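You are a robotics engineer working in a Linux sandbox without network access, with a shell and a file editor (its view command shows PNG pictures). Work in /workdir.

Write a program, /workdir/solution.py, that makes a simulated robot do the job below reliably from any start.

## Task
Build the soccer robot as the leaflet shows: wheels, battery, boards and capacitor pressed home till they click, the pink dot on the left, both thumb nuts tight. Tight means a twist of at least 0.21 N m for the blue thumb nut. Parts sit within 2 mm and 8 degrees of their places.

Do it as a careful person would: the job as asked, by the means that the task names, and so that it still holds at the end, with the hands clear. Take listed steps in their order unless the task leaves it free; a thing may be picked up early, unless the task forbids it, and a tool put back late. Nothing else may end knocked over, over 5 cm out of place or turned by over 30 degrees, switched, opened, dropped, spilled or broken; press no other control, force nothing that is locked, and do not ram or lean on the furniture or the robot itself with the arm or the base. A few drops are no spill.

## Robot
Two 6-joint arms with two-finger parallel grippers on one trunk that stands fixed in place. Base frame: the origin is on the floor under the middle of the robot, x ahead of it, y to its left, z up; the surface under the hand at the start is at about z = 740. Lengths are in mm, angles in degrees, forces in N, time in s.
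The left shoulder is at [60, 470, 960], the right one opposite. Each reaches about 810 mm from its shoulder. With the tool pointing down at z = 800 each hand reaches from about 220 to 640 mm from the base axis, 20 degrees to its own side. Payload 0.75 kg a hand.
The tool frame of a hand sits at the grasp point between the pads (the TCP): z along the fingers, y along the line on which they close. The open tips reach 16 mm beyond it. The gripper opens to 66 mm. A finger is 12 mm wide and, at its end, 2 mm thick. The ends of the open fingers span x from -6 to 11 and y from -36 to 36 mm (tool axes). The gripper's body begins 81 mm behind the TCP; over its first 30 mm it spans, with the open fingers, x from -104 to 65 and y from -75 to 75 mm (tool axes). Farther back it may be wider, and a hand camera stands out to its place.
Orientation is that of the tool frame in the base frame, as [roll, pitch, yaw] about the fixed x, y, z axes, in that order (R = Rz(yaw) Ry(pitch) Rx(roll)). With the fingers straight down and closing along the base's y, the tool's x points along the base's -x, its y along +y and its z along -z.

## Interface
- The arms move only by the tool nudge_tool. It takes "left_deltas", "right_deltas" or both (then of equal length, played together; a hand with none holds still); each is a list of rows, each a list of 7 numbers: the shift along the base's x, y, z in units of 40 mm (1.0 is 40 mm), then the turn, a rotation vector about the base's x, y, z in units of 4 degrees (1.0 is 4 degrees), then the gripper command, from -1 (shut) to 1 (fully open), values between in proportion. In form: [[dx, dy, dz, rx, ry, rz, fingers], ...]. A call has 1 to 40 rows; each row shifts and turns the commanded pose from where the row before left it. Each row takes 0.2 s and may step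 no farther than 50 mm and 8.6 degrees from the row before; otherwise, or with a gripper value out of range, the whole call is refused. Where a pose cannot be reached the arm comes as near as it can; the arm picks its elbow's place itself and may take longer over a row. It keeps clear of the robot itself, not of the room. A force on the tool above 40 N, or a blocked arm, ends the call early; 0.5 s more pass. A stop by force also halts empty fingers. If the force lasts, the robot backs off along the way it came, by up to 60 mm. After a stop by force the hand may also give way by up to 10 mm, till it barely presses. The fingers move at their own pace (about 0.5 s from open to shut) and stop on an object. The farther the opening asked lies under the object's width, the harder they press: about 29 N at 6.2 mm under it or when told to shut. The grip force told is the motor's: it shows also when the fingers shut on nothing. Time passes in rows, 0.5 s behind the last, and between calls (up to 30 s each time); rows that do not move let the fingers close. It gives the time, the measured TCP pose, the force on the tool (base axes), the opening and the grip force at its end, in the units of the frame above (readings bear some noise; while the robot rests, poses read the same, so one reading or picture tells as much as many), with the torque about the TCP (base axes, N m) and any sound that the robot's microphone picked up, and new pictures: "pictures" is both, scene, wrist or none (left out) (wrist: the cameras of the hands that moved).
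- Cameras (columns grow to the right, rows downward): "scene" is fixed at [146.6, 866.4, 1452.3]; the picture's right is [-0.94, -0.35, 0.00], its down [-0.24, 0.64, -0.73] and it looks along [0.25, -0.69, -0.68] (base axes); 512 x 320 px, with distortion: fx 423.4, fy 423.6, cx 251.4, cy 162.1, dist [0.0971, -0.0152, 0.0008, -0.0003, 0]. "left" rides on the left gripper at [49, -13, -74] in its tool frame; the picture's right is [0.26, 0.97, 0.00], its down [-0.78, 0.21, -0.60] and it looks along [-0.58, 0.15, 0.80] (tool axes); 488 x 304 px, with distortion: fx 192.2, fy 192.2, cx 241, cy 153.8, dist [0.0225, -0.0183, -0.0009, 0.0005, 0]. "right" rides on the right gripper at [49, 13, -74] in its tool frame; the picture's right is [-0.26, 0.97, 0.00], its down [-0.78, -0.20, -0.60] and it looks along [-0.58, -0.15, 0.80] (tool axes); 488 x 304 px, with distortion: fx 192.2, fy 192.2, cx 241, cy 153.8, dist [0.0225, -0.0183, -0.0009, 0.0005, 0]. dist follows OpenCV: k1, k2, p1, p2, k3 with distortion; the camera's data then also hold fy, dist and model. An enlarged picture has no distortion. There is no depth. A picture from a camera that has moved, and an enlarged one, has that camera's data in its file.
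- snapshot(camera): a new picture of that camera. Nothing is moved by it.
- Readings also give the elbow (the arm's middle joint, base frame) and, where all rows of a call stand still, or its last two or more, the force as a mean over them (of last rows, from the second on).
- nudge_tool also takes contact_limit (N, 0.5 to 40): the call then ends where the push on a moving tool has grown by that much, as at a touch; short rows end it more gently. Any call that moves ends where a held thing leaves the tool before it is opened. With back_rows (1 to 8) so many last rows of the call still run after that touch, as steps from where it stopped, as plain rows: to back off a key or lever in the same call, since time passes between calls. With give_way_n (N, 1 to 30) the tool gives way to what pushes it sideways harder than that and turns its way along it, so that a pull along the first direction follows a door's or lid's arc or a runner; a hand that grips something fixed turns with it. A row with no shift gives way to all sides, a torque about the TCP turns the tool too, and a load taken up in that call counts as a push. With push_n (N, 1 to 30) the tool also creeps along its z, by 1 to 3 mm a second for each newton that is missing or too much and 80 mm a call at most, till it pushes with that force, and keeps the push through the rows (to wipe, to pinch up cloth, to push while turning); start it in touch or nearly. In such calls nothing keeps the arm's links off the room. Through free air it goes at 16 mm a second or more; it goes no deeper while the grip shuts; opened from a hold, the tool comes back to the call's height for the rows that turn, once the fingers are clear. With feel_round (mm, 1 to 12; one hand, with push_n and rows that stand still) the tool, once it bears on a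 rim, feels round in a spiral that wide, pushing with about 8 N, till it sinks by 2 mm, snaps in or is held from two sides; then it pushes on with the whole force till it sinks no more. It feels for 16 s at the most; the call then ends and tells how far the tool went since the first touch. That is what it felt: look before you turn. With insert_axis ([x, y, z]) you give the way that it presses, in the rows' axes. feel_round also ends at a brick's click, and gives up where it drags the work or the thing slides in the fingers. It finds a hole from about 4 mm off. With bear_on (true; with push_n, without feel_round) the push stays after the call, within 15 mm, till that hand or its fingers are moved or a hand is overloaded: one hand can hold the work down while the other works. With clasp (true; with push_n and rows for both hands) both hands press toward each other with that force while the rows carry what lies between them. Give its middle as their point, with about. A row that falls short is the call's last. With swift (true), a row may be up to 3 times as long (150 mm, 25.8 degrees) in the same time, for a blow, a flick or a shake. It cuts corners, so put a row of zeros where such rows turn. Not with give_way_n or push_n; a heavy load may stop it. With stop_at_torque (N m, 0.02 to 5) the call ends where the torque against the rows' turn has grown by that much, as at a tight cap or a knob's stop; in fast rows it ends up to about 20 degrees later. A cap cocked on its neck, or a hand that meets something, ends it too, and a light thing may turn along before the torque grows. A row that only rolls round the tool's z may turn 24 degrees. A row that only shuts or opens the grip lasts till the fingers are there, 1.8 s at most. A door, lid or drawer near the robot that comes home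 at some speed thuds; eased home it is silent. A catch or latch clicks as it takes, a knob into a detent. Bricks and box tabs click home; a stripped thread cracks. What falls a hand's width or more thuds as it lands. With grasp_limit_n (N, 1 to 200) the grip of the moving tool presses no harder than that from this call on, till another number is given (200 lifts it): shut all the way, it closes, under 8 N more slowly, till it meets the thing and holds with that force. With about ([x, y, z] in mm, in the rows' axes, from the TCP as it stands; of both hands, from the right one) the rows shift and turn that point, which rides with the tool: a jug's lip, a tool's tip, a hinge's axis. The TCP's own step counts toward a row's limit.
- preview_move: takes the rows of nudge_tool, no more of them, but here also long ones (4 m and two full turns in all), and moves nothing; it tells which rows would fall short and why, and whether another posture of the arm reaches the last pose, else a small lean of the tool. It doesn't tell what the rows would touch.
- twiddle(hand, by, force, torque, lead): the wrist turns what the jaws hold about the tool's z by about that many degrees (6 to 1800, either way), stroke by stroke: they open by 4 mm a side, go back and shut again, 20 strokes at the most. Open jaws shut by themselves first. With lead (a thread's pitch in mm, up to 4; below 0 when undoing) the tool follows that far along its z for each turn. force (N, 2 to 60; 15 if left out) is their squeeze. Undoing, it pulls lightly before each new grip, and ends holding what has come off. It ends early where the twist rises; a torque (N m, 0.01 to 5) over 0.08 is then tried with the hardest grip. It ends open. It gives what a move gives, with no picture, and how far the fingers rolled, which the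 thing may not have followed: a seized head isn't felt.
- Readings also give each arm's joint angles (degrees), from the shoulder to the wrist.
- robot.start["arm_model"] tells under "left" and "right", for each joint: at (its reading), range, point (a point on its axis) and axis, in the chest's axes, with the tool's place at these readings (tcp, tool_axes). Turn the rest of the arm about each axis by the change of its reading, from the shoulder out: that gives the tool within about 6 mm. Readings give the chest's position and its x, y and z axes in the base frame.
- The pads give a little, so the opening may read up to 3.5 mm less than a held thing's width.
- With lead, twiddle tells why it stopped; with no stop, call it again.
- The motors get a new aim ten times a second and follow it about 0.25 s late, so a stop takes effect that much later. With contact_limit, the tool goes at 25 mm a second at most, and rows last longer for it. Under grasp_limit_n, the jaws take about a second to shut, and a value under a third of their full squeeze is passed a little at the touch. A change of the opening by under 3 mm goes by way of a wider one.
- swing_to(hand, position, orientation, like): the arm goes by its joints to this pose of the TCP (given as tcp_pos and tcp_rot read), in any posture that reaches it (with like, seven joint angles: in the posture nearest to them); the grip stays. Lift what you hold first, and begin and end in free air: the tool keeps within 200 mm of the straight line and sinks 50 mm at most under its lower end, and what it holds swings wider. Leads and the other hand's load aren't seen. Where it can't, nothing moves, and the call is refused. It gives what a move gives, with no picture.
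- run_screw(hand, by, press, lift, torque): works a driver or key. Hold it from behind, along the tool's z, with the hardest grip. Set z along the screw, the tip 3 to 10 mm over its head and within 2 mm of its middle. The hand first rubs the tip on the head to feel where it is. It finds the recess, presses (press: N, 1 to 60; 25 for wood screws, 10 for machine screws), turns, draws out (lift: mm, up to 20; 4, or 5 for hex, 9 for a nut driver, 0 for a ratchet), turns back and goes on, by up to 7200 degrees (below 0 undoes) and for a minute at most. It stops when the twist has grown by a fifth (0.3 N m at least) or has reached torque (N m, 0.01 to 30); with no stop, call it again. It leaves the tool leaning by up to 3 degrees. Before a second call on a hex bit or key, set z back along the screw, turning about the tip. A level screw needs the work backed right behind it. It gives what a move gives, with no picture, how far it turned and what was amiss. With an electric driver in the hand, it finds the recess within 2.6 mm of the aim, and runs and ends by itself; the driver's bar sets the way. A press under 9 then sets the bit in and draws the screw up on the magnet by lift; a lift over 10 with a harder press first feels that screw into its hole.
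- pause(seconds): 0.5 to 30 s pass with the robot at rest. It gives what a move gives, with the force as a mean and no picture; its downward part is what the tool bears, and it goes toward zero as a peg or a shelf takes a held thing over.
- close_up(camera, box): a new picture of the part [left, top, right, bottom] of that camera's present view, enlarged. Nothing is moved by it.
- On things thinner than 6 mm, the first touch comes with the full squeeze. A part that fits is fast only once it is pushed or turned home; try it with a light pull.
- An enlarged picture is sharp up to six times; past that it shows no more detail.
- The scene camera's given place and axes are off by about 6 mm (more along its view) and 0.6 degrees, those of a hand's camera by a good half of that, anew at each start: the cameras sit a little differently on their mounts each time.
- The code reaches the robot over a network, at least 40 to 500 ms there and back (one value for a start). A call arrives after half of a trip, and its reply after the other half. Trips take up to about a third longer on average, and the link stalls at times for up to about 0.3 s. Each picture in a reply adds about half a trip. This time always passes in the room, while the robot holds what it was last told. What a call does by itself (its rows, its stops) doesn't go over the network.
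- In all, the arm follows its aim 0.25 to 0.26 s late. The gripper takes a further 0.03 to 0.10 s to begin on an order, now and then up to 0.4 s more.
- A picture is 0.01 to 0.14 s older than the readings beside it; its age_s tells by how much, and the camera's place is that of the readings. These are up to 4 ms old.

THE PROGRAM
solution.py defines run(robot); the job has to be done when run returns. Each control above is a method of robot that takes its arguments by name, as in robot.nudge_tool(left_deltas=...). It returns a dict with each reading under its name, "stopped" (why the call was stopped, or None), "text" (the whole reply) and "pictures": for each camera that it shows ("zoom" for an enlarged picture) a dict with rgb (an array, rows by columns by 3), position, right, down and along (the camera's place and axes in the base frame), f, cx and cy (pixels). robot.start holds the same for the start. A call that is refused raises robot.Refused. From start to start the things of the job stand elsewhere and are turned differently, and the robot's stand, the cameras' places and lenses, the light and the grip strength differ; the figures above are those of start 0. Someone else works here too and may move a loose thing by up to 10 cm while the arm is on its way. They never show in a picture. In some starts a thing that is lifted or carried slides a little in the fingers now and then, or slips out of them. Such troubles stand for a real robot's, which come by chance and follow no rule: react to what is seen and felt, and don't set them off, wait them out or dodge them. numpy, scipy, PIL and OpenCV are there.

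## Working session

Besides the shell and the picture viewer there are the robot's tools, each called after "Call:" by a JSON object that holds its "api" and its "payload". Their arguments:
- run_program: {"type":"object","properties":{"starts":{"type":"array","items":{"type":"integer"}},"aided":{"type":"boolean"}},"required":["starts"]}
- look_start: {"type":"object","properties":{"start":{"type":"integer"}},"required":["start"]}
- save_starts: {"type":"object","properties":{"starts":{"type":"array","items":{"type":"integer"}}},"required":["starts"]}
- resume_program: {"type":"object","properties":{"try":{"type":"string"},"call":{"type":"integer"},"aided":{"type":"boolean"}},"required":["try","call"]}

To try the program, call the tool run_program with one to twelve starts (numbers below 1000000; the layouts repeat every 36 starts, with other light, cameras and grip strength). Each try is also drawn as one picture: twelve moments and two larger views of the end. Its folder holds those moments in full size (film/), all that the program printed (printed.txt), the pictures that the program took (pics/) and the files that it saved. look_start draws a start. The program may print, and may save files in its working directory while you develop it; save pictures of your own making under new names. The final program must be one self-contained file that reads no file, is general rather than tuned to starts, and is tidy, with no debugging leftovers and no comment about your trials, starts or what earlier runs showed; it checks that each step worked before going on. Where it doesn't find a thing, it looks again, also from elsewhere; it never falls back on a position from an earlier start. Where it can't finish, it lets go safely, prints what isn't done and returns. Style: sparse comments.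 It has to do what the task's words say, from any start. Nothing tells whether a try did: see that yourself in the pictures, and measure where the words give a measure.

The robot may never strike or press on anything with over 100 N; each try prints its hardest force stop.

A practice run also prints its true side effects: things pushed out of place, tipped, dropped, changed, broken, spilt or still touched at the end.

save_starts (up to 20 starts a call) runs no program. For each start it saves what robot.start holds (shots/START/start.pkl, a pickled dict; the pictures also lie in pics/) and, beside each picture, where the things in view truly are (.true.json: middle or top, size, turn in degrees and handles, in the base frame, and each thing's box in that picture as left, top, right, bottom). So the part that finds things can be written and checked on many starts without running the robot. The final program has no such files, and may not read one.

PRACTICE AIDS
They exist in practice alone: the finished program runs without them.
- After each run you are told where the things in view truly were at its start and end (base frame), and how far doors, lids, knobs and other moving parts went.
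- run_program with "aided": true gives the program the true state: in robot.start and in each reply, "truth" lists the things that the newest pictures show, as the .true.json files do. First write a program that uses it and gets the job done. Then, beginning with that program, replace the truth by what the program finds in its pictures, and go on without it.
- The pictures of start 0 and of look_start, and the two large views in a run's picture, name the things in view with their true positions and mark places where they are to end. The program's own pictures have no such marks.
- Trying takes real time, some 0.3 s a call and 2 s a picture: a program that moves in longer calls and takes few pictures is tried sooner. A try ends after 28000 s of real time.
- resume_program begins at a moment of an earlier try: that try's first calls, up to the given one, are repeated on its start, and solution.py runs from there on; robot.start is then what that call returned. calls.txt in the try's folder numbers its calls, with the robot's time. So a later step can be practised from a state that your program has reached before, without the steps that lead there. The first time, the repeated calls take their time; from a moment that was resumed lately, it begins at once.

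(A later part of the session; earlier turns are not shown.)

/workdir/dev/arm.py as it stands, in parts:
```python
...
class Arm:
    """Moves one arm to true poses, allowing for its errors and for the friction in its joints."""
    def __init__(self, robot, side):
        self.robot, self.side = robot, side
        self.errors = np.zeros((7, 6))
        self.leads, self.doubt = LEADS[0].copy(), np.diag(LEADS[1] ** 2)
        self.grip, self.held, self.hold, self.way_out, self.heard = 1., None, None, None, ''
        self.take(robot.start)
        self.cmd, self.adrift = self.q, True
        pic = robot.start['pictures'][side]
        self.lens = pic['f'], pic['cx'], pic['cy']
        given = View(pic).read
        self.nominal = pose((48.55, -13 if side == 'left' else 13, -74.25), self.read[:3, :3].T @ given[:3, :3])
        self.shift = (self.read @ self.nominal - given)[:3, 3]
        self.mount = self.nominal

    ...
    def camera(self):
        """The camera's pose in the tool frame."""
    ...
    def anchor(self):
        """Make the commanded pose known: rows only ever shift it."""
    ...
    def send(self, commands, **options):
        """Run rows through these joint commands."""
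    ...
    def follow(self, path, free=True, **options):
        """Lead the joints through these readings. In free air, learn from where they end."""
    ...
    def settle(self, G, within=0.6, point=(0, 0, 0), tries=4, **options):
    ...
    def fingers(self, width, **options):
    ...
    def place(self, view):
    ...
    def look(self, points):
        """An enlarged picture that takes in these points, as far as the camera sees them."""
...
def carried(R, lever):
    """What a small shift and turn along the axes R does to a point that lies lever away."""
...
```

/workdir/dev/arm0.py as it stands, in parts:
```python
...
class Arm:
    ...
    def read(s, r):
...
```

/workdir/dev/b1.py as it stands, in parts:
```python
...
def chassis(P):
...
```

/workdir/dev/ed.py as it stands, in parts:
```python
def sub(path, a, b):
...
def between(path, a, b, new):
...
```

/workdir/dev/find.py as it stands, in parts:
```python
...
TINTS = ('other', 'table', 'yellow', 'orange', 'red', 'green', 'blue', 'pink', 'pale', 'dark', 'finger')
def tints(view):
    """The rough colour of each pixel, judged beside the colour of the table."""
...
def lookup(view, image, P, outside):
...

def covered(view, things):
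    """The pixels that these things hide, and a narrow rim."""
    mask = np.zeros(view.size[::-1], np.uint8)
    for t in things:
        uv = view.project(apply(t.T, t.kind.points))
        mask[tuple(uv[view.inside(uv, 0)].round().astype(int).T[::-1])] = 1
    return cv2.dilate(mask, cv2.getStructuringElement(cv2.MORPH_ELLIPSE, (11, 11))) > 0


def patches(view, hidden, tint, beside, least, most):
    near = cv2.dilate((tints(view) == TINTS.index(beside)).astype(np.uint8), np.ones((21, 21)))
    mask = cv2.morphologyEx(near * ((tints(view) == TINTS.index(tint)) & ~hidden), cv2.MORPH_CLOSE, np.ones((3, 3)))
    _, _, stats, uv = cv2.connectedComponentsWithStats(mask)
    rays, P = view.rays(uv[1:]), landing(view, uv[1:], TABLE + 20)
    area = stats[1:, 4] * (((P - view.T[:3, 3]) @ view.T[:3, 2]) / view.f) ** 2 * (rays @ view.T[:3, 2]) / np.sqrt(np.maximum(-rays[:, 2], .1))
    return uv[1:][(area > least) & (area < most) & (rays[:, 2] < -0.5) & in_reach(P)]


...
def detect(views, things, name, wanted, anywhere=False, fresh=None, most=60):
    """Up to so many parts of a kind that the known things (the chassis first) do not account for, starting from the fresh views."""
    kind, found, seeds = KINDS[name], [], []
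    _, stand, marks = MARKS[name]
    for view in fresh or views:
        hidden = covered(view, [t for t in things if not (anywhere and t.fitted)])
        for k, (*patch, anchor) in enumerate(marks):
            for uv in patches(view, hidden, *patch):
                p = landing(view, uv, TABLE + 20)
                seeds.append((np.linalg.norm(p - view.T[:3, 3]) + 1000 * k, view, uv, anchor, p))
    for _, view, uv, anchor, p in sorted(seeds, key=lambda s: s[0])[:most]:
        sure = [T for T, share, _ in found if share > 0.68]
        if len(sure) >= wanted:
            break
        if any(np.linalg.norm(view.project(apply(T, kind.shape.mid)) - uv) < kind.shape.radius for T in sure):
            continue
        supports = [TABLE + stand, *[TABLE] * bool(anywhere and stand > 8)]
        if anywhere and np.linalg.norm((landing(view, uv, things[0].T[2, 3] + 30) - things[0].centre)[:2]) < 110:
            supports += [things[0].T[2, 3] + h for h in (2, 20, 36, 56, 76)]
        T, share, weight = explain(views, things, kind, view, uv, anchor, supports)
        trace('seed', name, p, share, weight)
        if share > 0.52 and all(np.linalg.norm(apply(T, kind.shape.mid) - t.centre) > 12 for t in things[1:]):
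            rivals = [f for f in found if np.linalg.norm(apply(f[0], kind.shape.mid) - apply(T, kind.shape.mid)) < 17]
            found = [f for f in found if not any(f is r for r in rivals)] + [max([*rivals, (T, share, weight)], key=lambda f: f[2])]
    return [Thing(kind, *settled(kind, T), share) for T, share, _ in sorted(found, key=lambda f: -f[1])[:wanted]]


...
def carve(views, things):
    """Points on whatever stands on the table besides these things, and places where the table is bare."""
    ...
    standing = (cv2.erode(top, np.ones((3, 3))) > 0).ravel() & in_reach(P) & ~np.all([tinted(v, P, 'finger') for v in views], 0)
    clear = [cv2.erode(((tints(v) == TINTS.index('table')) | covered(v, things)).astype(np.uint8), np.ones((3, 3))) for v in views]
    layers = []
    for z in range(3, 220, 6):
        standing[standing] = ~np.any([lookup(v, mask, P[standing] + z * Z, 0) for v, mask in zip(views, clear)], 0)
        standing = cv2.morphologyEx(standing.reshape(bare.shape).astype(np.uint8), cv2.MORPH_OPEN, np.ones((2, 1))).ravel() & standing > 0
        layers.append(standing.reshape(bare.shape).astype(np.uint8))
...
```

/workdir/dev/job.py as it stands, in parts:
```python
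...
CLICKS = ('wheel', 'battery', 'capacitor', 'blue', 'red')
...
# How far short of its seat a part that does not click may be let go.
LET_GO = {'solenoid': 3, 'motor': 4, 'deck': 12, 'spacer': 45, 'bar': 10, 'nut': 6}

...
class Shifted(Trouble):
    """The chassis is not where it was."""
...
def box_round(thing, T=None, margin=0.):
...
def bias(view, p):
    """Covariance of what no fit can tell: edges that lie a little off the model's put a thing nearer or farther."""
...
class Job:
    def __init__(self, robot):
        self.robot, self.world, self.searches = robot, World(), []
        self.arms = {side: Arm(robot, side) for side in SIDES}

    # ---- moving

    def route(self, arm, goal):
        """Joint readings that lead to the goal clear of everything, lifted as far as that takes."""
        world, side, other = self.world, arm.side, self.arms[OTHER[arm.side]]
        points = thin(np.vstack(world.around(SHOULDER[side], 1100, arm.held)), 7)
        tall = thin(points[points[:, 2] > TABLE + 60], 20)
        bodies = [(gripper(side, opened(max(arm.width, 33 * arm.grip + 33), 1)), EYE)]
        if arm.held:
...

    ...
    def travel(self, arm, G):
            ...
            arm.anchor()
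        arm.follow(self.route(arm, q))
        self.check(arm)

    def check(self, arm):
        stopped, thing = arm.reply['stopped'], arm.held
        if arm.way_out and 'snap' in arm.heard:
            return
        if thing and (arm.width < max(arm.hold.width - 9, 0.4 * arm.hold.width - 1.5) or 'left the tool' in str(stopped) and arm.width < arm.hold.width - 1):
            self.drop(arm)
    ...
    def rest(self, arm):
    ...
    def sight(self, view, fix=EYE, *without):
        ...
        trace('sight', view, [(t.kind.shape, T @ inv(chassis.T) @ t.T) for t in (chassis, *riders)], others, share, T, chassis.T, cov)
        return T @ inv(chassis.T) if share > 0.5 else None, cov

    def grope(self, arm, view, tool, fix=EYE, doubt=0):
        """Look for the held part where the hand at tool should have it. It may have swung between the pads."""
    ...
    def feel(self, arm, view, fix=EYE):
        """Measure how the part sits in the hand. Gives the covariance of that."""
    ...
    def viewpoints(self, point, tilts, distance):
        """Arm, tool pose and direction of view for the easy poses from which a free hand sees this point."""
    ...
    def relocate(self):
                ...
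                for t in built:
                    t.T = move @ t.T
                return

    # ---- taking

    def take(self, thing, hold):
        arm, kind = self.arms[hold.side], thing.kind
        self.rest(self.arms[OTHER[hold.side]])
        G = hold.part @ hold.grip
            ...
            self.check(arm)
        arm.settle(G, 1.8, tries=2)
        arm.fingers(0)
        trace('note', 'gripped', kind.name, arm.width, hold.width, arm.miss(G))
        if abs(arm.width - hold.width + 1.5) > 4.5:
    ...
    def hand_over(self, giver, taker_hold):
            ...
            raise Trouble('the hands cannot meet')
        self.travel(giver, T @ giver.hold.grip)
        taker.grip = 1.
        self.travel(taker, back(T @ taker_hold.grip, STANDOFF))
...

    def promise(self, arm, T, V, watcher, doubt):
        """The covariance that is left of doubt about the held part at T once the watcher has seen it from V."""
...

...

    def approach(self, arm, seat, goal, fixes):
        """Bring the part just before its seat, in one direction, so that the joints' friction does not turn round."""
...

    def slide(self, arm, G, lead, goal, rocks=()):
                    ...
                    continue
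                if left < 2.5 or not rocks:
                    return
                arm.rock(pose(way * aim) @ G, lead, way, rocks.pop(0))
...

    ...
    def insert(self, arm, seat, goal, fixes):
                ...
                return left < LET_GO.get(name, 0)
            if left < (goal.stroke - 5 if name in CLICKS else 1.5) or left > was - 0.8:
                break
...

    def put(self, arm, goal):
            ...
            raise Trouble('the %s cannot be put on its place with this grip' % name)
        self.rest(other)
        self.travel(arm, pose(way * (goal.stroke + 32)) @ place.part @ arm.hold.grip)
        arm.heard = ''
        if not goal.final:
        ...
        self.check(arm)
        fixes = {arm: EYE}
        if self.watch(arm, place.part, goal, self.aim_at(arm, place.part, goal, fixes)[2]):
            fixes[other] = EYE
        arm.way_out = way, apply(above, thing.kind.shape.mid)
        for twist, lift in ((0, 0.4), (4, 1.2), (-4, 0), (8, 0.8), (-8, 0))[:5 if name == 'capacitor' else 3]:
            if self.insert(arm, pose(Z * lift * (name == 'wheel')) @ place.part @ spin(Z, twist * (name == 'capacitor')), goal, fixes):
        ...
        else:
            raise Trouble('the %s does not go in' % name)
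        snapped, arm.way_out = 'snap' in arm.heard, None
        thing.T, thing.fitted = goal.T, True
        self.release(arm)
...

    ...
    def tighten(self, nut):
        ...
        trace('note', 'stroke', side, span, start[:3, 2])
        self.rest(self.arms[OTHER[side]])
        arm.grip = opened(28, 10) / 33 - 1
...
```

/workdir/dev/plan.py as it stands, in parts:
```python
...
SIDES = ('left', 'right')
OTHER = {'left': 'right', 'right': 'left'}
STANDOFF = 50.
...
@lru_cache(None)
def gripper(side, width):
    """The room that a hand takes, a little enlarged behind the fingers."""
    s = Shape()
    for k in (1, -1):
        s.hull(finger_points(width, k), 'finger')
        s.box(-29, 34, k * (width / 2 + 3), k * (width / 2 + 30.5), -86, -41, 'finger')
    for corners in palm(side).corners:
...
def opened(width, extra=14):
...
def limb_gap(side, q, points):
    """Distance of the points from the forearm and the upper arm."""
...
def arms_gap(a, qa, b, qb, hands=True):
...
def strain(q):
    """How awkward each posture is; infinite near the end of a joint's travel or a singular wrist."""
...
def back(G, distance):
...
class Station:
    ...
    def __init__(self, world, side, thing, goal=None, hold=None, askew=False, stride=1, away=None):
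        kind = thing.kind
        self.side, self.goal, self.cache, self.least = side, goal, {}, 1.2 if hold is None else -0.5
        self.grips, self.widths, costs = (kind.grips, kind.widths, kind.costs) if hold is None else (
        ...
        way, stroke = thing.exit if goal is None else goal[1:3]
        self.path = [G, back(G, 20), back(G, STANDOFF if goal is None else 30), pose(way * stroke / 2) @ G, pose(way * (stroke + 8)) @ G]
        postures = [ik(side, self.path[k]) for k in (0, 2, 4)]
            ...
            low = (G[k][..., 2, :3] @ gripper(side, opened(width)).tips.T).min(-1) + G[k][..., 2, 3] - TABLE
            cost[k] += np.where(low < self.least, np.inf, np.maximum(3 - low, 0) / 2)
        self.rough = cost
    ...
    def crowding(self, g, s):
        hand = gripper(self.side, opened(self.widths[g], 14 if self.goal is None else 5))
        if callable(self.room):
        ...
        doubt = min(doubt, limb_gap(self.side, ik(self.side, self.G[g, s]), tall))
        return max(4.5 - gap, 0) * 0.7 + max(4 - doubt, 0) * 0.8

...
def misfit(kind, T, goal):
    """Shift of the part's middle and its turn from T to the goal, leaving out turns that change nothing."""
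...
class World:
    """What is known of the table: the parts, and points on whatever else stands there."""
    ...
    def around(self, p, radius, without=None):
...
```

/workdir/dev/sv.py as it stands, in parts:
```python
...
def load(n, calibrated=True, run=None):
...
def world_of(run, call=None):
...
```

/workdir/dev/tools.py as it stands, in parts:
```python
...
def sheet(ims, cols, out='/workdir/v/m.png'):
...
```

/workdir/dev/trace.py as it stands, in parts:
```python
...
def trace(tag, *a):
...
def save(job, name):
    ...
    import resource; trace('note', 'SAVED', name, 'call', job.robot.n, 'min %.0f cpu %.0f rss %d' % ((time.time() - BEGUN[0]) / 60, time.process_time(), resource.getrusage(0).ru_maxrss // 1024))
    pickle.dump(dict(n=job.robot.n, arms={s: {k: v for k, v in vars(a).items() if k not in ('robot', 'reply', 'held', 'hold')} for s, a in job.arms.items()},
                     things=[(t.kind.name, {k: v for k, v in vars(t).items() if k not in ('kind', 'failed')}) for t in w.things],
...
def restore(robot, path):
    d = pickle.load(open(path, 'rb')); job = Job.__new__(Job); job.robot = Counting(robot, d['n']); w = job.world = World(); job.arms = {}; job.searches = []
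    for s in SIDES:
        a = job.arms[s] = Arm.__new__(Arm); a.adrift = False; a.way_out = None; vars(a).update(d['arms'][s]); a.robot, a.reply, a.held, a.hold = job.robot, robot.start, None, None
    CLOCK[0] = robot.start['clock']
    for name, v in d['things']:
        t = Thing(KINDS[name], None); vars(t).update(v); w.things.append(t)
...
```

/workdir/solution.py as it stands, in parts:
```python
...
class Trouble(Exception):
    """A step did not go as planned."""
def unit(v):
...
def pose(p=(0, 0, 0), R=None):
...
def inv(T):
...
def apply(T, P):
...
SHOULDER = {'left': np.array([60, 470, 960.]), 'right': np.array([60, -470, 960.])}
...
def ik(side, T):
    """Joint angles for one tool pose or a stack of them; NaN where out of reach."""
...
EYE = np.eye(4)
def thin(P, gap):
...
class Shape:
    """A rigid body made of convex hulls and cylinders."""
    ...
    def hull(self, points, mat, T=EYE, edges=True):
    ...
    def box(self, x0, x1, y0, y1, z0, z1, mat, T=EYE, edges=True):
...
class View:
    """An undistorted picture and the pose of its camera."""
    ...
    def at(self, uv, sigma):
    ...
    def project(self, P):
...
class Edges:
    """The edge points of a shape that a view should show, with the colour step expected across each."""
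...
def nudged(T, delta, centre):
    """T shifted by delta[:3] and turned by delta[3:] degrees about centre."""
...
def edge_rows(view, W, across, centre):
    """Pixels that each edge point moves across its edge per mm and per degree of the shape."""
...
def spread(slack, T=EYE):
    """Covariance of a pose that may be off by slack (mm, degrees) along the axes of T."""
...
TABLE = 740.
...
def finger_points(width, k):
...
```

View /workdir/v/m.png

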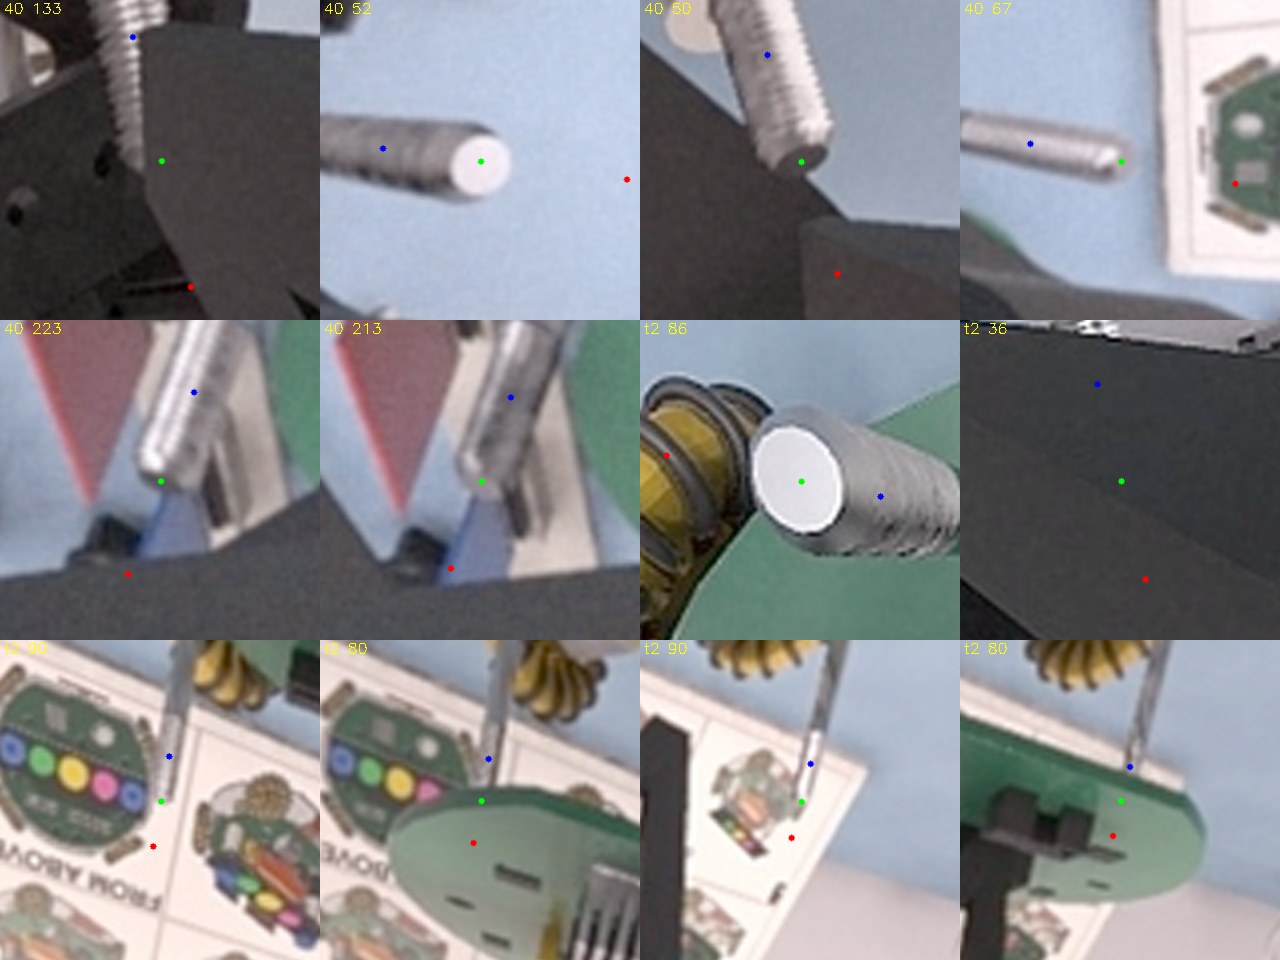

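```bash
cd /workdir; ls -t dev/*.py | head -40 | tr '\n' ' '; grep -l "choose(" dev/*.py; cat dev/tools.py | head -70; ls shots | tr '\n' ' '; ls -d runs/03[01]_* | tr '\n' ' '
```

```text
dev/x3.py dev/x2.py dev/cfg.py dev/vis.py dev/t7.py dev/trace.py dev/find.py dev/job.py dev/x.py dev/arm.py dev/plan.py dev/t10.py dev/show.py dev/lint.py dev/parts.py dev/sv.py dev/kin.py dev/m2.py dev/t9.py dev/d1.py dev/tools.py dev/d2.py dev/stub.py dev/ed.py dev/t8.py dev/m_wheel.py dev/feas.py dev/feas2.py dev/truth.py dev/t6.py dev/m_parts.py dev/s8.py dev/s7.py dev/c5.py dev/s6.py dev/s5.py dev/s4.py dev/c4.py dev/c3.py dev/c2.py dev/feas.py
dev/job.py
dev/plan.py
import pickle, glob, sys, time, json
def trace(*a, **k): pass
for f in ('kin', 'vis', 'parts', 'arm', 'plan', 'find', 'job'):
    exec(compile(open(f'/workdir/dev/{f}.py').read(), f'/workdir/dev/{f}.py', 'exec'))
np.set_printoptions(precision=2, suppress=True, linewidth=200)

def overlay(view, things, k=2, others=(), text=''):
    im = cv2.resize(view.rgb[..., ::-1], None, fx=k, fy=k, interpolation=cv2.INTER_CUBIC)
    im = (255 * (im / 255.) ** 0.7).astype(np.uint8)
    for i, (shape, T) in enumerate(things):
        e = Edges(view, shape, T, list(others) + things[:i] + things[i + 1:], gap=3, most=3000)
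        if not len(e.P): continue
        _, uv, _, off, q = e.search(T, 2., 1.)
        for p, o, qq in zip(uv, off, q):
            x, y = ((p + .5) * k - .5).round().astype(int)
            im[y:y + 1 + (k > 1), x:x + 1 + (k > 1)] = (0, 255, 0) if qq > .25 and abs(o) < 1.3 else (0, 0, 255)
    cv2.putText(im, text, (3, 13), 0, 0.45, (0, 255, 255), 1)
    return im

def sheet(ims, cols, out='/workdir/v/m.png'):
    h = max(i.shape[0] for i in ims); w = max(i.shape[1] for i in ims)
    M = np.zeros(((len(ims) + cols - 1) // cols * h, cols * w, 3), np.uint8)
    for k, i in enumerate(ims): M[k // cols * h:k // cols * h + i.shape[0], k % cols * w:k % cols * w + i.shape[1]] = i
    cv2.imwrite(out, M)

def loadpic(path):
    d = json.load(open(path[:-4] + '.json')); d['rgb'] = cv2.imread(path)[..., ::-1].copy()
    return d

def bundle(build, P, free, items, iters=6, reach=4., prior=1.0, slack=(30, 30, 30, 10, 10, 10), verbose=True):
    """items: [view, T, others]; refines P[free] and each T."""
    P0 = dict(P)
    for it in range(iters):
        r = max(2., reach / 1.4 ** it)
        shape = build(P)
        var = [build({**P, k: P[k] + 0.02}) for k in free]
        n = len(free); m = len(items)
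        H = np.zeros((n + 6 * m,) * 2); g = np.zeros(n + 6 * m)
        H[:n, :n] += np.eye(n) / prior ** 2; g[:n] -= np.array([P[k] - P0[k] for k in free]) / prior ** 2
        tot = hit = 0
        for i, item in enumerate(items):
            view, T, others = item[:3]
            e = Edges(view, shape, T, others, gap=3, most=2000)
            W, uv, across, off, q = e.search(T, r, 1.)
            eye = apply(inv(T), view.T[:3, 3])
            Jp = np.array([((view.project(apply(T, s.outline(eye, 1, e.counts)[0][e.index])) - uv) * across).sum(1) / 0.02 for s in var]).reshape(n, -1).T
            Jp[np.abs(Jp) > 60] = 0
            J = np.c_[Jp, edge_rows(view, W, across, apply(T, shape.mid))]
            w = e.weight * q / (1 + (off / (0.5 * r)) ** 2) ** 2
            idx = np.r_[np.arange(n), n + 6 * i + np.arange(6)]
            H[np.ix_(idx, idx)] += J.T @ (J * w[:, None]); g[idx] += J.T @ (w * off)
            H[np.ix_(idx[n:], idx[n:])] += np.diag(1 / np.square(np.array(item[3] if len(item) > 3 else slack, float)))
            tot += e.weight.sum(); hit += (e.weight * (q > .25) * (np.abs(off) < 1.3)).sum()
        d = np.linalg.solve(H, g) * 1.3
        for k, v in zip(free, d): P[k] = P[k] + v
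        for i, item in enumerate(items): item[1] = nudged(item[1], d[n + 6 * i:n + 6 * i + 6], apply(item[1], shape.mid))
    if verbose: print('share %.3f' % (hit / tot), ' '.join(f'{k}={P[k]:.2f}' for k in free))
    return P

def arms0():
    class R: start = pickle.load(open('/workdir/shots/0/start.pkl', 'rb'))
    E, C = pickle.load(open('/workdir/v/arms0.pkl', 'rb')); A = {}
    for s in E: A[s] = Arm(R, s); A[s].errors, A[s].mount = E[s]
    return A, C
def calview(arm, pic, j5=0):
    v = View(pic); v.q = ik(arm.side, pose(arm.shift) @ v.read @ inv(arm.nominal)); return arm.place(v)
0 1 10 108 11 12 13 14 144 15 16 17 18 180 19 2 216 3 36 4 5 6 7 72 8 9 runs/030_start1 runs/030_start10 runs/030_start2 runs/030_start3 runs/030_start4 runs/030_start5 runs/030_start6 runs/030_start7 runs/030_start8 runs/030_start9 runs/031_start2 runs/031_start4 
```

```bash
cd /workdir; sed -n '/^class Edges/,$p' dev/vis.py; cat runs/04[12]*/log.txt runs/03[6-9]*/log.txt | awk '$3=="sight"{h[int($4*20)]++} END{for(i=0;i<20;i++) printf "%.2f:%d ", i/20, h[i]; print ""}'
```

```text
class Edges:
    """The edge points of a shape that a view should show, with the colour step expected across each."""

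    def __init__(self, view, shape, T, others=(), gap=4., most=900):
        self.view = view
        eye = apply(inv(T), view.T[:3, 3])
        pixel = max(np.linalg.norm(eye - shape.mid) - shape.radius / 3, 40) / view.f
        P, tangent, self.counts = shape.outline(eye, gap * pixel)
        W = apply(T, P)
        uv = view.project(W)
        run = view.project(W + 0.2 * tangent @ T[:3, :3].T) - uv
        keep = np.flatnonzero(view.inside(uv) & (np.linalg.norm(run, axis=1) > 0.05 / pixel))
        if len(keep) > 3 * most:
            keep = keep[np.linspace(0, len(keep) - 1, 3 * most).astype(int)]
        across = unit(run[keep]) @ np.array([[0, 1], [-1, 0]])
        depth, mat, normal, who = (a.reshape(2, len(keep), *a.shape[1:]) for a in render(
            view, [(shape, T), *others], np.vstack([uv[keep] - 1.2 * across, uv[keep] + 1.2 * across])))
        far = np.linalg.norm(W[keep] - view.T[:3, 3], axis=1)
        facing = np.abs((normal * unit(W[keep] - view.T[:3, 3])).sum(-1))
        hidden = ((far - depth) * np.maximum(facing, 0.15) > 0.5 + 3.5 * pixel).any(0)
        step = shade(mat[1], normal[1]) - shade(mat[0], normal[0])
        sure = ((COLOURS[mat, 3] > 0) & ((facing > 0.25) | (who != 0) | (COLOURS[mat, :3].max(-1) < 60))).all(0)
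        same = mat[0] == mat[1]
        crease = same & ((normal[0] * normal[1]).sum(1) < 0.8)
        size = np.linalg.norm(step, axis=1)
        seen = ~hidden & (who == 0).any(0) & (~same | crease) & (~sure | (size > 13))
        seen &= ~(same & ~sure)
        pick = np.flatnonzero(seen)
        self.index, self.P, self.tangent = keep[pick], P[keep[pick]], tangent[keep[pick]]
        self.step = unit(step[pick]) * (sure & ~same)[pick, None]
        self.weight = np.where(same[pick], 0.4, np.where(sure[pick], 1., 0.6))

    def within(self, T):
        self.P, self.tangent = apply(T, self.P), self.tangent @ T[:3, :3].T
        return self

    def place(self, T):
        W = apply(T, self.P)
        uv = self.view.project(W)
        return W, uv, unit(self.view.project(W + 0.2 * self.tangent @ T[:3, :3].T) - uv) @ np.array([[0, 1], [-1, 0]])

    def strength(self, before, after):
        """How much a colour step looks like the expected one, from 0 to 1."""
        g = (after - before) / np.sqrt((after + before).mean(-1, keepdims=True) / 200 + 0.1)
        step = self.step.reshape(len(g), *[1] * (g.ndim - 2), 3)
        size = np.linalg.norm(g, axis=-1)
        s = np.where(step.any(-1), np.maximum(1.4 * (g * step).sum(-1) - 0.4 * size, 0), 0.8 * size)
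        return s / (s + 14), s

    def search(self, T, reach, sigma):
        """Offset (pixels) and quality of the best matching step across each edge point."""
        W, uv, across = self.place(T)
        stride = max(0.5, sigma / 2)
        n = int(np.ceil(reach / stride)) + 1
        lag = max(1, round(sigma / stride))
        s = np.arange(-n - lag, n + lag + 1) * stride
        line = self.view.at(uv[:, None] + s[:, None] * across[:, None], sigma)
        quality, raw = self.strength(line[:, :-2 * lag], line[:, 2 * lag:])
        s = s[lag + 1:-lag - 1]
        a, b, c = raw[:, :-2], raw[:, 1:-1], raw[:, 2:]
        score = quality[:, 1:-1] * ((b >= a) & (b > c)) * np.exp(-0.7 * (s / reach) ** 2)
        i, k = np.arange(len(uv)), score.argmax(1)
        a, b, c = a[i, k], b[i, k], c[i, k]
        offset = s[k] + stride * np.clip(0.5 * (a - c) / np.minimum(a - 2 * b + c, -1e-6), -.5, .5)
        quality = np.where((score[i, k] > 0) & (b > 4), quality[i, k + 1], 0)
        return W, uv, across, offset, quality * self.view.inside(uv + offset[:, None] * across, 2)

    def shift(self, T, reach):
        """The picture shift within reach that lays the edges best, and its score."""
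        if len(self.P) < 8:
            return np.zeros(2), 0.
        _, uv, across = self.place(T)
        stride = max(1, round(reach / 9))
        sigma = max(1., 0.8 * stride)
        grid = np.mgrid[-reach:reach + .1:stride, -reach:reach + .1:stride].reshape(2, -1).T
        spots = uv[:, None] + grid
        quality, _ = self.strength(*(self.view.at(spots + k * sigma * across[:, None], sigma) for k in (-1, 1)))
        score = self.weight @ (quality * self.view.inside(spots, 0)) / self.weight.sum()
        best = np.argmax(score * (1 - 0.1 * (grid ** 2).sum(1) / reach ** 2))
        return grid[best], score[best]


def nudged(T, delta, centre):
    """T shifted by delta[:3] and turned by delta[3:] degrees about centre."""
    R = turn(delta[3:])
    return pose(centre + delta[:3] - R @ centre, R) @ T


def edge_rows(view, W, across, centre):
    """Pixels that each edge point moves across its edge per mm and per degree of the shape."""
    p = (W - view.T[:3, 3]) @ view.T[:3, :3]
    g = np.c_[across, -(across * p[:, :2]).sum(1) / p[:, 2]] * (view.f / p[:, 2:]) @ view.T[:3, :3].T
    return np.c_[g, np.radians(np.cross(W - centre, g))]


def spread(slack, T=EYE):
    """Covariance of a pose that may be off by slack (mm, degrees) along the axes of T."""
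    R = np.kron(np.eye(2), T[:3, :3])
    return R @ np.diag(np.square(slack)) @ R.T


def fit(views, shape, T, others=(), slack=(10, 10, 10, 5, 5, 5), reach=6., hunt=0., riders=()):
    """Lay the edges of a shape and of its riders on the pictures. slack is the spread of the guess T, reach how far
    edges are looked for and hunt how far the whole is first slid (mm). Gives pose, share of edges found, covariance."""
    prior = np.linalg.inv(slack if np.ndim(slack) == 2 else spread(slack))
    guess = T
    scale = [v.f / np.linalg.norm(apply(T, shape.mid) - v.T[:3, 3]) for v in views]
    if hunt:
        view, centre = views[0], apply(T, shape.mid)
        e = Edges(view, shape, T, others, gap=max(4., shape.radius * scale[0] / 14), most=150)
        uv = view.project(centre)
        a, b = view.rays(np.array([uv, uv + e.shift(T, hunt * scale[0])[0]]))
        T = pose((b - a) * np.linalg.norm(centre - view.T[:3, 3])) @ T
    px = [max(2., reach * k) for k in scale]
    stages = int(np.ceil(np.log(max(px) / 2) / np.log(1.7))) + 2
    share, H = 0., prior
    for stage in range(stages):
        if stage in (0, 2, stages - 1):
            bodies = [(shape, T), *((s, T @ offset) for s, offset in riders)]
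            edges = [Edges(v, *body, [*bodies[:k], *bodies[k + 1:], *others]).within(inv(T) @ body[1])
                     for v in views for k, body in enumerate(bodies)]
        found = []
        for e in edges:
            r = max(2., px[views.index(e.view)] / 1.7 ** stage)
            if len(e.P):
                _, uv, across, offset, quality = e.search(T, r, 1. if r < 7 else 2.)
                found.append((e, uv + offset[:, None] * across, across, quality, r))
        if sum(len(f[1]) for f in found) < 12:
            return T, 0., np.linalg.inv(prior)
        for inner in range(4):
            centre = apply(T, shape.mid)
            off = np.r_[centre - apply(guess, shape.mid), rotvec(T[:3, :3] @ guess[:3, :3].T)]
            H, g, hits, total = prior.copy(), -prior @ off, 0, 0
            for e, goal, across, quality, r in found:
                W = apply(T, e.P)
                miss = ((goal - e.view.project(W)) * across).sum(1)
                width = max(0.6, r * 0.5 / 1.4 ** inner)
                w = e.weight * quality / (1 + (miss / width) ** 2) ** 2 / (3 * width ** 2)
                J = edge_rows(e.view, W, across, centre)
                H, g = H + J.T @ (J * w[:, None]), g + J.T @ (w * miss)
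                hits += (e.weight * (quality > 0.25) * (np.abs(miss) < 1.3)).sum()
                total += e.weight.sum()
            T = nudged(T, np.linalg.solve(H, g), centre)
        share = hits / total
    return T, share, np.linalg.inv(H)


def locate(view, shape, T, others, slack, hunt, riders=(), spins=(0,), good=0.72):
    """Like fit, but where the edges do not lie well it looks farther round, and at other turns about the shape's z."""
    cov = slack if np.ndim(slack) == 2 else spread(slack)
    reach = float(np.clip(1.3 * np.sqrt(np.diag(cov)[:3].max()), 2, 6))
    best = T, 0., cov
    for far, a in [(0, 0), *((hunt, a) for a in spins)]:
        found = fit([view], shape, T @ spin(Z, a), others, cov * (1 + 3 * (far > 0)), reach, far, riders)
        if found[1] > best[1] + 0.03:
            best = found
        if best[1] > good:
            break
    return best
0.00:17 0.05:0 0.10:0 0.15:0 0.20:0 0.25:0 0.30:0 0.35:0 0.40:2 0.45:1 0.50:2 0.55:2 0.60:1 0.65:17 0.70:113 0.75:271 0.80:348 0.85:304 0.90:135 0.95:2 
```

```bash
cd /workdir; cp -r dev dev_bak3; cat > dev/x.py <<'E'
from ed import *
sub('plan.py', '''def gripper(side, width):
    """The room that a hand takes, a little enlarged behind the fingers."""
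    s = Shape()
    for k in (1, -1):
        s.hull(finger_points(width, k), 'finger')
        s.box(-29, 34, k * (width / 2 + 3), k * (width / 2 + 30.5), -86, -41, 'finger')''',
'''def gripper(side, width, play=0):
    """The room that a hand takes at this opening and up to play less, a little enlarged behind the fingers."""
    s = Shape()
    for k in (1, -1):
        s.hull(finger_points(width, k) + finger_points(width - play, k), 'finger')
        s.box(-29, 34, k * ((width - play) / 2 + 3), k * (width / 2 + 30.5), -86, -41, 'finger')''')
sub('plan.py', "{}, 1.2 if hold is None else -0.5", "{}, (1.8 if goal else 1.2) if hold is None else 0.5")
sub('plan.py', "        hand = gripper(self.side, opened(self.widths[g], 14 if self.goal is None else 5))",
 "        hand = gripper(self.side, opened(self.widths[g])) if self.goal is None else gripper(self.side, opened(self.widths[g], 5), 6)")
sub('plan.py', "max(4 - doubt, 0) * 0.8", "max(5 - doubt, 0) * 1.2")
sub('plan.py', "pose(way * (stroke + 8)) @ G]", "pose(way * (stroke + (21 if goal else 8))) @ G]")
sub('plan.py', "cost[k] += np.where(low < self.least, np.inf", "cost[k] += np.where(low < (1.2 if hold is None else -0.5), np.inf")

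sub('arm.py', "        self.grip, self.held, self.hold, self.way_out, self.heard = 1., None, None, None, ''",
 "        self.grip, self.held, self.hold, self.way_out, self.heard, self.partner = 1., None, None, None, '', None")
sub('arm.py', '''                self.cmd, self.adrift = self.q, True
                return self.reply
        self.cmd = np.array''', '''                for arm in (self, self.partner):
                    arm.cmd, arm.adrift = arm.q, True
                return self.reply
        self.cmd = np.array''')
sub('job.py', "        self.arms = {side: Arm(robot, side) for side in SIDES}\n", """        self.arms = {side: Arm(robot, side) for side in SIDES}
        for side in SIDES:
            self.arms[side].partner = self.arms[OTHER[side]]
""")
import re
s = open('/workdir/dev/job.py').read()
s = s.replace('self.arms[OTHER[arm.side]]', 'arm.partner').replace('self.rest(self.arms[OTHER[hold.side]])', 'self.rest(arm.partner)').replace('self.rest(self.arms[OTHER[side]])', 'self.rest(arm.partner)')
open('/workdir/dev/job.py', 'w').write(s)
sub('job.py', '''        points = thin(np.vstack(world.around(SHOULDER[side], 1100, arm.held)), 7)
        tall = thin(points[points[:, 2] > TABLE + 60], 20)
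''', '''        points = np.vstack(world.around(SHOULDER[side], 1100, world.carried))
        tall = thin(points[points[:, 2] > TABLE + 60], 20)
        borne = apply(other.T @ inv(other.hold.grip), other.held.kind.points) if other.held else points[:0]
        points = thin(np.vstack([points, borne, apply(other.T, gripper(other.side, 66).points)]), 7)
''')
sub('job.py', '''        arm.follow(self.route(arm, q))
        self.check(arm)
''', '''        arm.follow(self.route(arm, q))
        self.check(arm)
        if np.linalg.norm(arm.miss(G) / (9, 9, 9, 1.3, 1.3, 1.3)) > 1:
            trace('note', 'anchoring', arm.miss(G))
            arm.anchor()
            arm.follow([q])
            self.check(arm)
''')
sub('job.py', "if share > 0.5 else None, cov", "if share > 0.6 else None, cov")
sub('job.py', "LET_GO = {'solenoid': 3, 'motor': 4,", "LET_GO = {'solenoid': 4, 'motor': 9,")

# a blocked pick
sub('job.py', '''        arm.settle(G, 1.8, tries=2)
        arm.fingers(0)
''', '''        if np.linalg.norm(arm.miss(G)[:3]) < 9:
            arm.settle(G, 1.8, tries=2)
        if np.linalg.norm(arm.miss(G)[:3]) > 4.5:
            tips = gripper(arm.side, opened(hold.width)).points
            self.world.clutter = np.vstack([self.world.clutter, apply(arm.T @ pose(4 * Z), tips[tips[:, 2] > 5])])
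            arm.adrift = True
            raise Trouble('something keeps the hand from the %s' % kind.name)
        arm.fingers(0)
''')
sub('job.py', '''        self.travel(giver, T @ giver.hold.grip)
''', '''        self.rest(taker)
        self.travel(giver, T @ giver.hold.grip)
''')

between('job.py', "    def promise(self", "    def approach(self", '''    def promise(self, arm, T, camera, doubt):
        """The covariance that is left of doubt about the held part at T once it and the assembly have been seen from there."""
        part, centre = (arm.held.kind.shape, T), apply(T, arm.held.kind.shape.mid)
        view = View(dict(rgb=np.zeros((304, 488, 3)), f=500, cx=244, cy=402, position=camera[:3, 3],
                         **dict(zip(('right', 'down', 'along'), camera[:3, :3].T))))
        built = [t for t in self.world.things if t.fitted]
        scene = [part, (gripper(arm.side, round(arm.width)), T @ arm.hold.grip), *((t.kind.shape, t.T) for t in built)]
        cov = bias(view, centre)
        for group in ([0], [k for k, t in enumerate(built, 2) if t.kind.name in ('chassis', 'deck')]):
            H = np.eye(6) / 400
            for k in group:
                e = Edges(view, *scene[k], scene[:k] + scene[k + 1:], 8, 60)
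                if len(e.P) > 5:
                    W, _, across = e.place(scene[k][1])
                    J = edge_rows(view, W, across, centre)
                    H = H + 0.5 * J.T @ (J * e.weight[:, None])
            cov = cov + np.linalg.inv(H)
        return np.linalg.inv(np.linalg.inv(doubt) + np.linalg.inv(cov))

    def lookouts(self, arm, seat, goal, doubt):
        """Poses of the free hand from which its camera sees what the hand's own cannot, the best first."""
        kind, watcher, entry = arm.held.kind, arm.partner, pose(goal.way * (goal.stroke + 12)) @ seat
        point = apply(entry, kind.shape.mid) - goal.way * (kind.lead + 60 * (kind.name == 'deck'))
        tip = carried(np.eye(3), -goal.way * kind.lead)
        tip = np.vstack([(np.eye(3) - 0.8 * np.outer(goal.way, goal.way)) @ tip[:3],
                         max(0.15, kind.shape.radius / 80 - 0.5) * (np.eye(3) - kind.round * np.outer(seat[:3, 2], seat[:3, 2])) @ tip[3:]])
        postures = [ik(arm.side, U) for U in (arm.T, seat @ arm.hold.grip, back(seat @ arm.hold.grip, STANDOFF))]
        spots = [(cost + distance / 120, V, sight * distance) for distance in np.add((190, 245, 300), max(kind.shape.radius - 35, 0))
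                 for cost, _, V, sight in self.viewpoints(point, (35, 50, 62), distance)]
        options = []
        for cost, V, sight in sorted(spots, key=lambda s: s[0]):
            if options and cost + 2.5 > min(o[0] for o in options):
                break
            q = ik(watcher.side, V)
            if all(unit(sight) @ unit(o[2]) < 0.98 for o in options) and all(arms_gap(watcher.side, q, arm.side, r) > 27 for r in postures) and limb_gap(
                    arm.side, postures[0], np.linspace(point - sight, point, 12)) > 15:
                options.append((cost + 5 * np.sqrt(np.trace(tip @ self.promise(arm, entry, V @ watcher.camera, doubt) @ tip.T)), V, sight, cost))
        trace('note', 'watch', len(options), np.sqrt(np.trace(tip @ doubt @ tip.T)), *[(round(o[3], 1), round((o[0] - o[3]) / 5, 1), o[2].round()) for o in sorted(options, key=lambda o: o[0])[:1]])
        return [o[1] for o in sorted(options, key=lambda o: o[0])]

    def watch(self, arm, seat, goal, fixes):
        """Bring the free hand's camera to bear on the seat as well, if there is a way."""
        for V in self.lookouts(arm, seat, goal, self.aim_at(arm, seat, goal, fixes)[2])[:3]:
            try:
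                self.travel(arm.partner, V)
            except Trouble:
                continue
            arm.partner.send([arm.partner.cmd])
            fixes[arm.partner] = EYE, None
            return

    def glimpse(self, arm, eye, seat, fixes):
        """A picture of the held part and its seat, and the covariance (about the part) with which this eye knows the chassis, or None."""
        thing, T = arm.held, arm.T @ inv(arm.hold.grip)
        centre = apply(T, thing.kind.shape.mid)
        view = eye.look(np.vstack([box_round(thing, T, 5), box_round(thing, seat, 38)]))
        fix, cov = self.sight(view, fixes[eye][0])
        if fix is not None:
            fixes[eye] = fix, cov
        elif fixes[eye][1] is None:
            return view, None
        else:
            cov = fixes[eye][1] + spread((.5, .5, .5, .2, .2, .3))
        lever = carried(np.eye(3), centre - self.world.chassis.centre)
        return view, 2 * lever @ cov @ lever.T + bias(view, centre)

    def aim_at(self, arm, seat, goal, fixes):
        """Look at the part and its seat with the cameras in fixes. Gives the tool's pose at the seat, the part's leading point and the covariance."""
        kind, way, watcher = arm.held.kind, goal.way, arm.partner
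        view, own = self.glimpse(arm, arm, seat, fixes)
        in_hand = 2 * self.feel(arm, view, fixes[arm][0])
        doubt = in_hand + (spread((2, 2, 2, .6, .6, 1)) if own is None else own)
        tool = inv(fixes[arm][0]) @ arm.T
        T = tool @ inv(arm.hold.grip)
        view, other = self.glimpse(arm, watcher, seat, fixes) if watcher in fixes else (None, None)
        if other is not None:
            fix = fixes[watcher][0]
            seen, share, cov = self.grope(arm, view, fix @ tool, fix, spread((2.5, 2.5, 2.5, 1, 1, 1)))
            if share > 0.45:
                centre, gain = apply(T, kind.shape.mid), np.linalg.inv(doubt + 2 * cov + other)
                news = misfit(kind, T, inv(fix) @ seen)
                trace('note', 'news', news, news @ gain @ news, in_hand @ gain @ news)
                arm.hold = arm.hold._replace(grip=inv(nudged(T, in_hand @ gain @ news, centre)) @ tool)
                T, doubt = nudged(T, doubt @ gain @ news, centre), doubt - doubt @ gain @ doubt
        elif own is None and watcher in fixes and not self.just_found:
            raise Shifted('the chassis is not where it was')
        height = np.clip(-misfit(kind, T, seat)[:3] @ way, 0, goal.stroke)
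        miss = misfit(kind, T, pose(way * height) @ seat)
        trace('note', 'aim', miss, np.sqrt(np.diag(doubt)))
        G = pose(-way * height) @ nudged(arm.T, miss, apply(arm.T @ inv(arm.hold.grip), kind.shape.mid))
        return G, apply(inv(arm.hold.grip), kind.shape.mid) - kind.lead * way @ arm.T[:3, :3], doubt

''')
sub('job.py', '''        fixes = {arm: EYE}
        if self.watch(arm, place.part, goal, self.aim_at(arm, place.part, goal, fixes)[2]):
            fixes[other] = EYE
        arm.way_out = way, apply(above, thing.kind.shape.mid)
''', '''        fixes = {arm: (EYE, None)}
        self.watch(arm, place.part, goal, fixes)
        arm.way_out = way, apply(above, thing.kind.shape.mid)
''')
sub('job.py', "        thing, way, other = arm.held, goal.way, arm.partner\n        name = thing.kind.name\n", "        thing, way, name = arm.held, goal.way, arm.held.kind.name\n")
sub('job.py', '''        self.rest(other)
        self.travel(arm, pose(way * (goal.stroke + 32)) @ place.part @ arm.hold.grip)
''', '''        self.rest(arm.partner)
        poses = [pose(way * (goal.stroke + height)) @ place.part @ arm.hold.grip for height in (32, 21)]
        self.travel(arm, min(poses, key=lambda G: strain(ik(arm.side, G)) // 3 if np.isfinite(strain(ik(arm.side, G))) else np.inf))
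''')
sub('job.py', "self.robot, self.world, self.searches = robot, World(), []", "self.robot, self.world, self.searches, self.just_found = robot, World(), [], False")
sub('job.py', '''                    t.T = move @ t.T
                return
''', '''                    t.T = move @ t.T
                self.just_found = True
                return
''')
sub('job.py', "        snapped, arm.way_out = 'snap' in arm.heard, None\n", "        snapped, arm.way_out, self.just_found = 'snap' in arm.heard, None, False\n")
sub('job.py', "                if left < 2.5 or not rocks:\n", "                if left < (LET_GO['motor'] - 1 if arm.held.kind.name == 'motor' else 2.5) or not rocks:\n")
sub('job.py', "if left < (goal.stroke - 5 if name in CLICKS else 1.5) or left > was - 0.8:", "if left < (goal.stroke - 5 if name in CLICKS else LET_GO[name] if name == 'motor' else 1.5) or left > was - 0.8:")
sub('trace.py', "job.arms = {}; job.searches = []", "job.arms = {}; job.searches = []; job.just_found = False")
sub('trace.py', "    CLOCK[0] = robot.start['clock']\n", "    for s in SIDES: job.arms[s].partner = job.arms[OTHER[s]]\n    CLOCK[0] = robot.start['clock']\n")
sub('trace.py', "('robot', 'reply', 'held', 'hold')", "('robot', 'reply', 'held', 'hold', 'partner')")

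between('find.py', "def covered(", "def patches(", '''def covered(view, things):
    """For the pixels that these things hide, and a narrow rim, how far off their far side is; 0 elsewhere."""
    far = np.zeros(view.size[::-1], np.float32)
    for t in things:
        P = apply(t.T, t.kind.points)
        uv = view.project(P)
        inside = view.inside(uv, 0)
        np.maximum.at(far, tuple(uv[inside].round().astype(int).T[::-1]), np.linalg.norm(P[inside] - view.T[:3, 3], axis=1))
    return cv2.dilate(far, cv2.getStructuringElement(cv2.MORPH_ELLIPSE, (11, 11)))


''')
sub('find.py', "hidden = covered(view, [t for t in things if not (anywhere and t.fitted)])", "hidden = covered(view, [t for t in things if not (anywhere and t.fitted)]) > 0")
sub('find.py', '''    clear = [cv2.erode(((tints(v) == TINTS.index('table')) | covered(v, things)).astype(np.uint8), np.ones((3, 3))) for v in views]
''', '''    clear = [cv2.erode(np.where(tints(v) == TINTS.index('table'), 1e4, covered(v, things) + 3), np.ones((3, 3))) for v in views]
''')
sub('find.py', '''        standing[standing] = ~np.any([lookup(v, mask, P[standing] + z * Z, 0) for v, mask in zip(views, clear)], 0)
''', '''        Q = P[standing] + z * Z
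        standing[standing] = ~np.any([lookup(v, far, Q, 0) > np.linalg.norm(Q - v.T[:3, 3], axis=1) for v, far in zip(views, clear)], 0)
''')
E
cd dev; python3 x.py; cd ..; ./go bar; python3 dev/lint.py solution.py
cat > dev/x3.py <<'E'
exec(open('/workdir/dev/sv.py').read())
ims = []
for n in map(int, sys.argv[1:]):
    views, C = load(n, run='042'); w = world_of(f'042_start{n}')
    t = time.time(); new, bare = carve(views, w.things); print(n, len(w.clutter), len(new), time.time() - t)
    for P in (w.clutter, new):
        im = np.full((480, 800, 3), 255, np.uint8); px = lambda p: (int(400 - .75 * p[1]), int(480 - .75 * (p[0] - 150)))
        for t in w.things:
            for p in apply(t.T, t.kind.points)[::3]: cv2.circle(im, px(p), 1, (0, 200, 0), -1)
        for p in P[np.argsort(P[:, 2])]:
            h = int(np.clip((p[2] - 740) * 5, 0, 255)); cv2.circle(im, px(p), 2, (255 - h, 0, h), -1)
        ims.append(im)
sheet(ims, 2)
E
./py dev/x3.py 44 40
```

```text
unused: ['overlay']
unknown attrs: set()
44 6360 8514 2.522644281387329
40 5522 7285 2.3263983726501465
```

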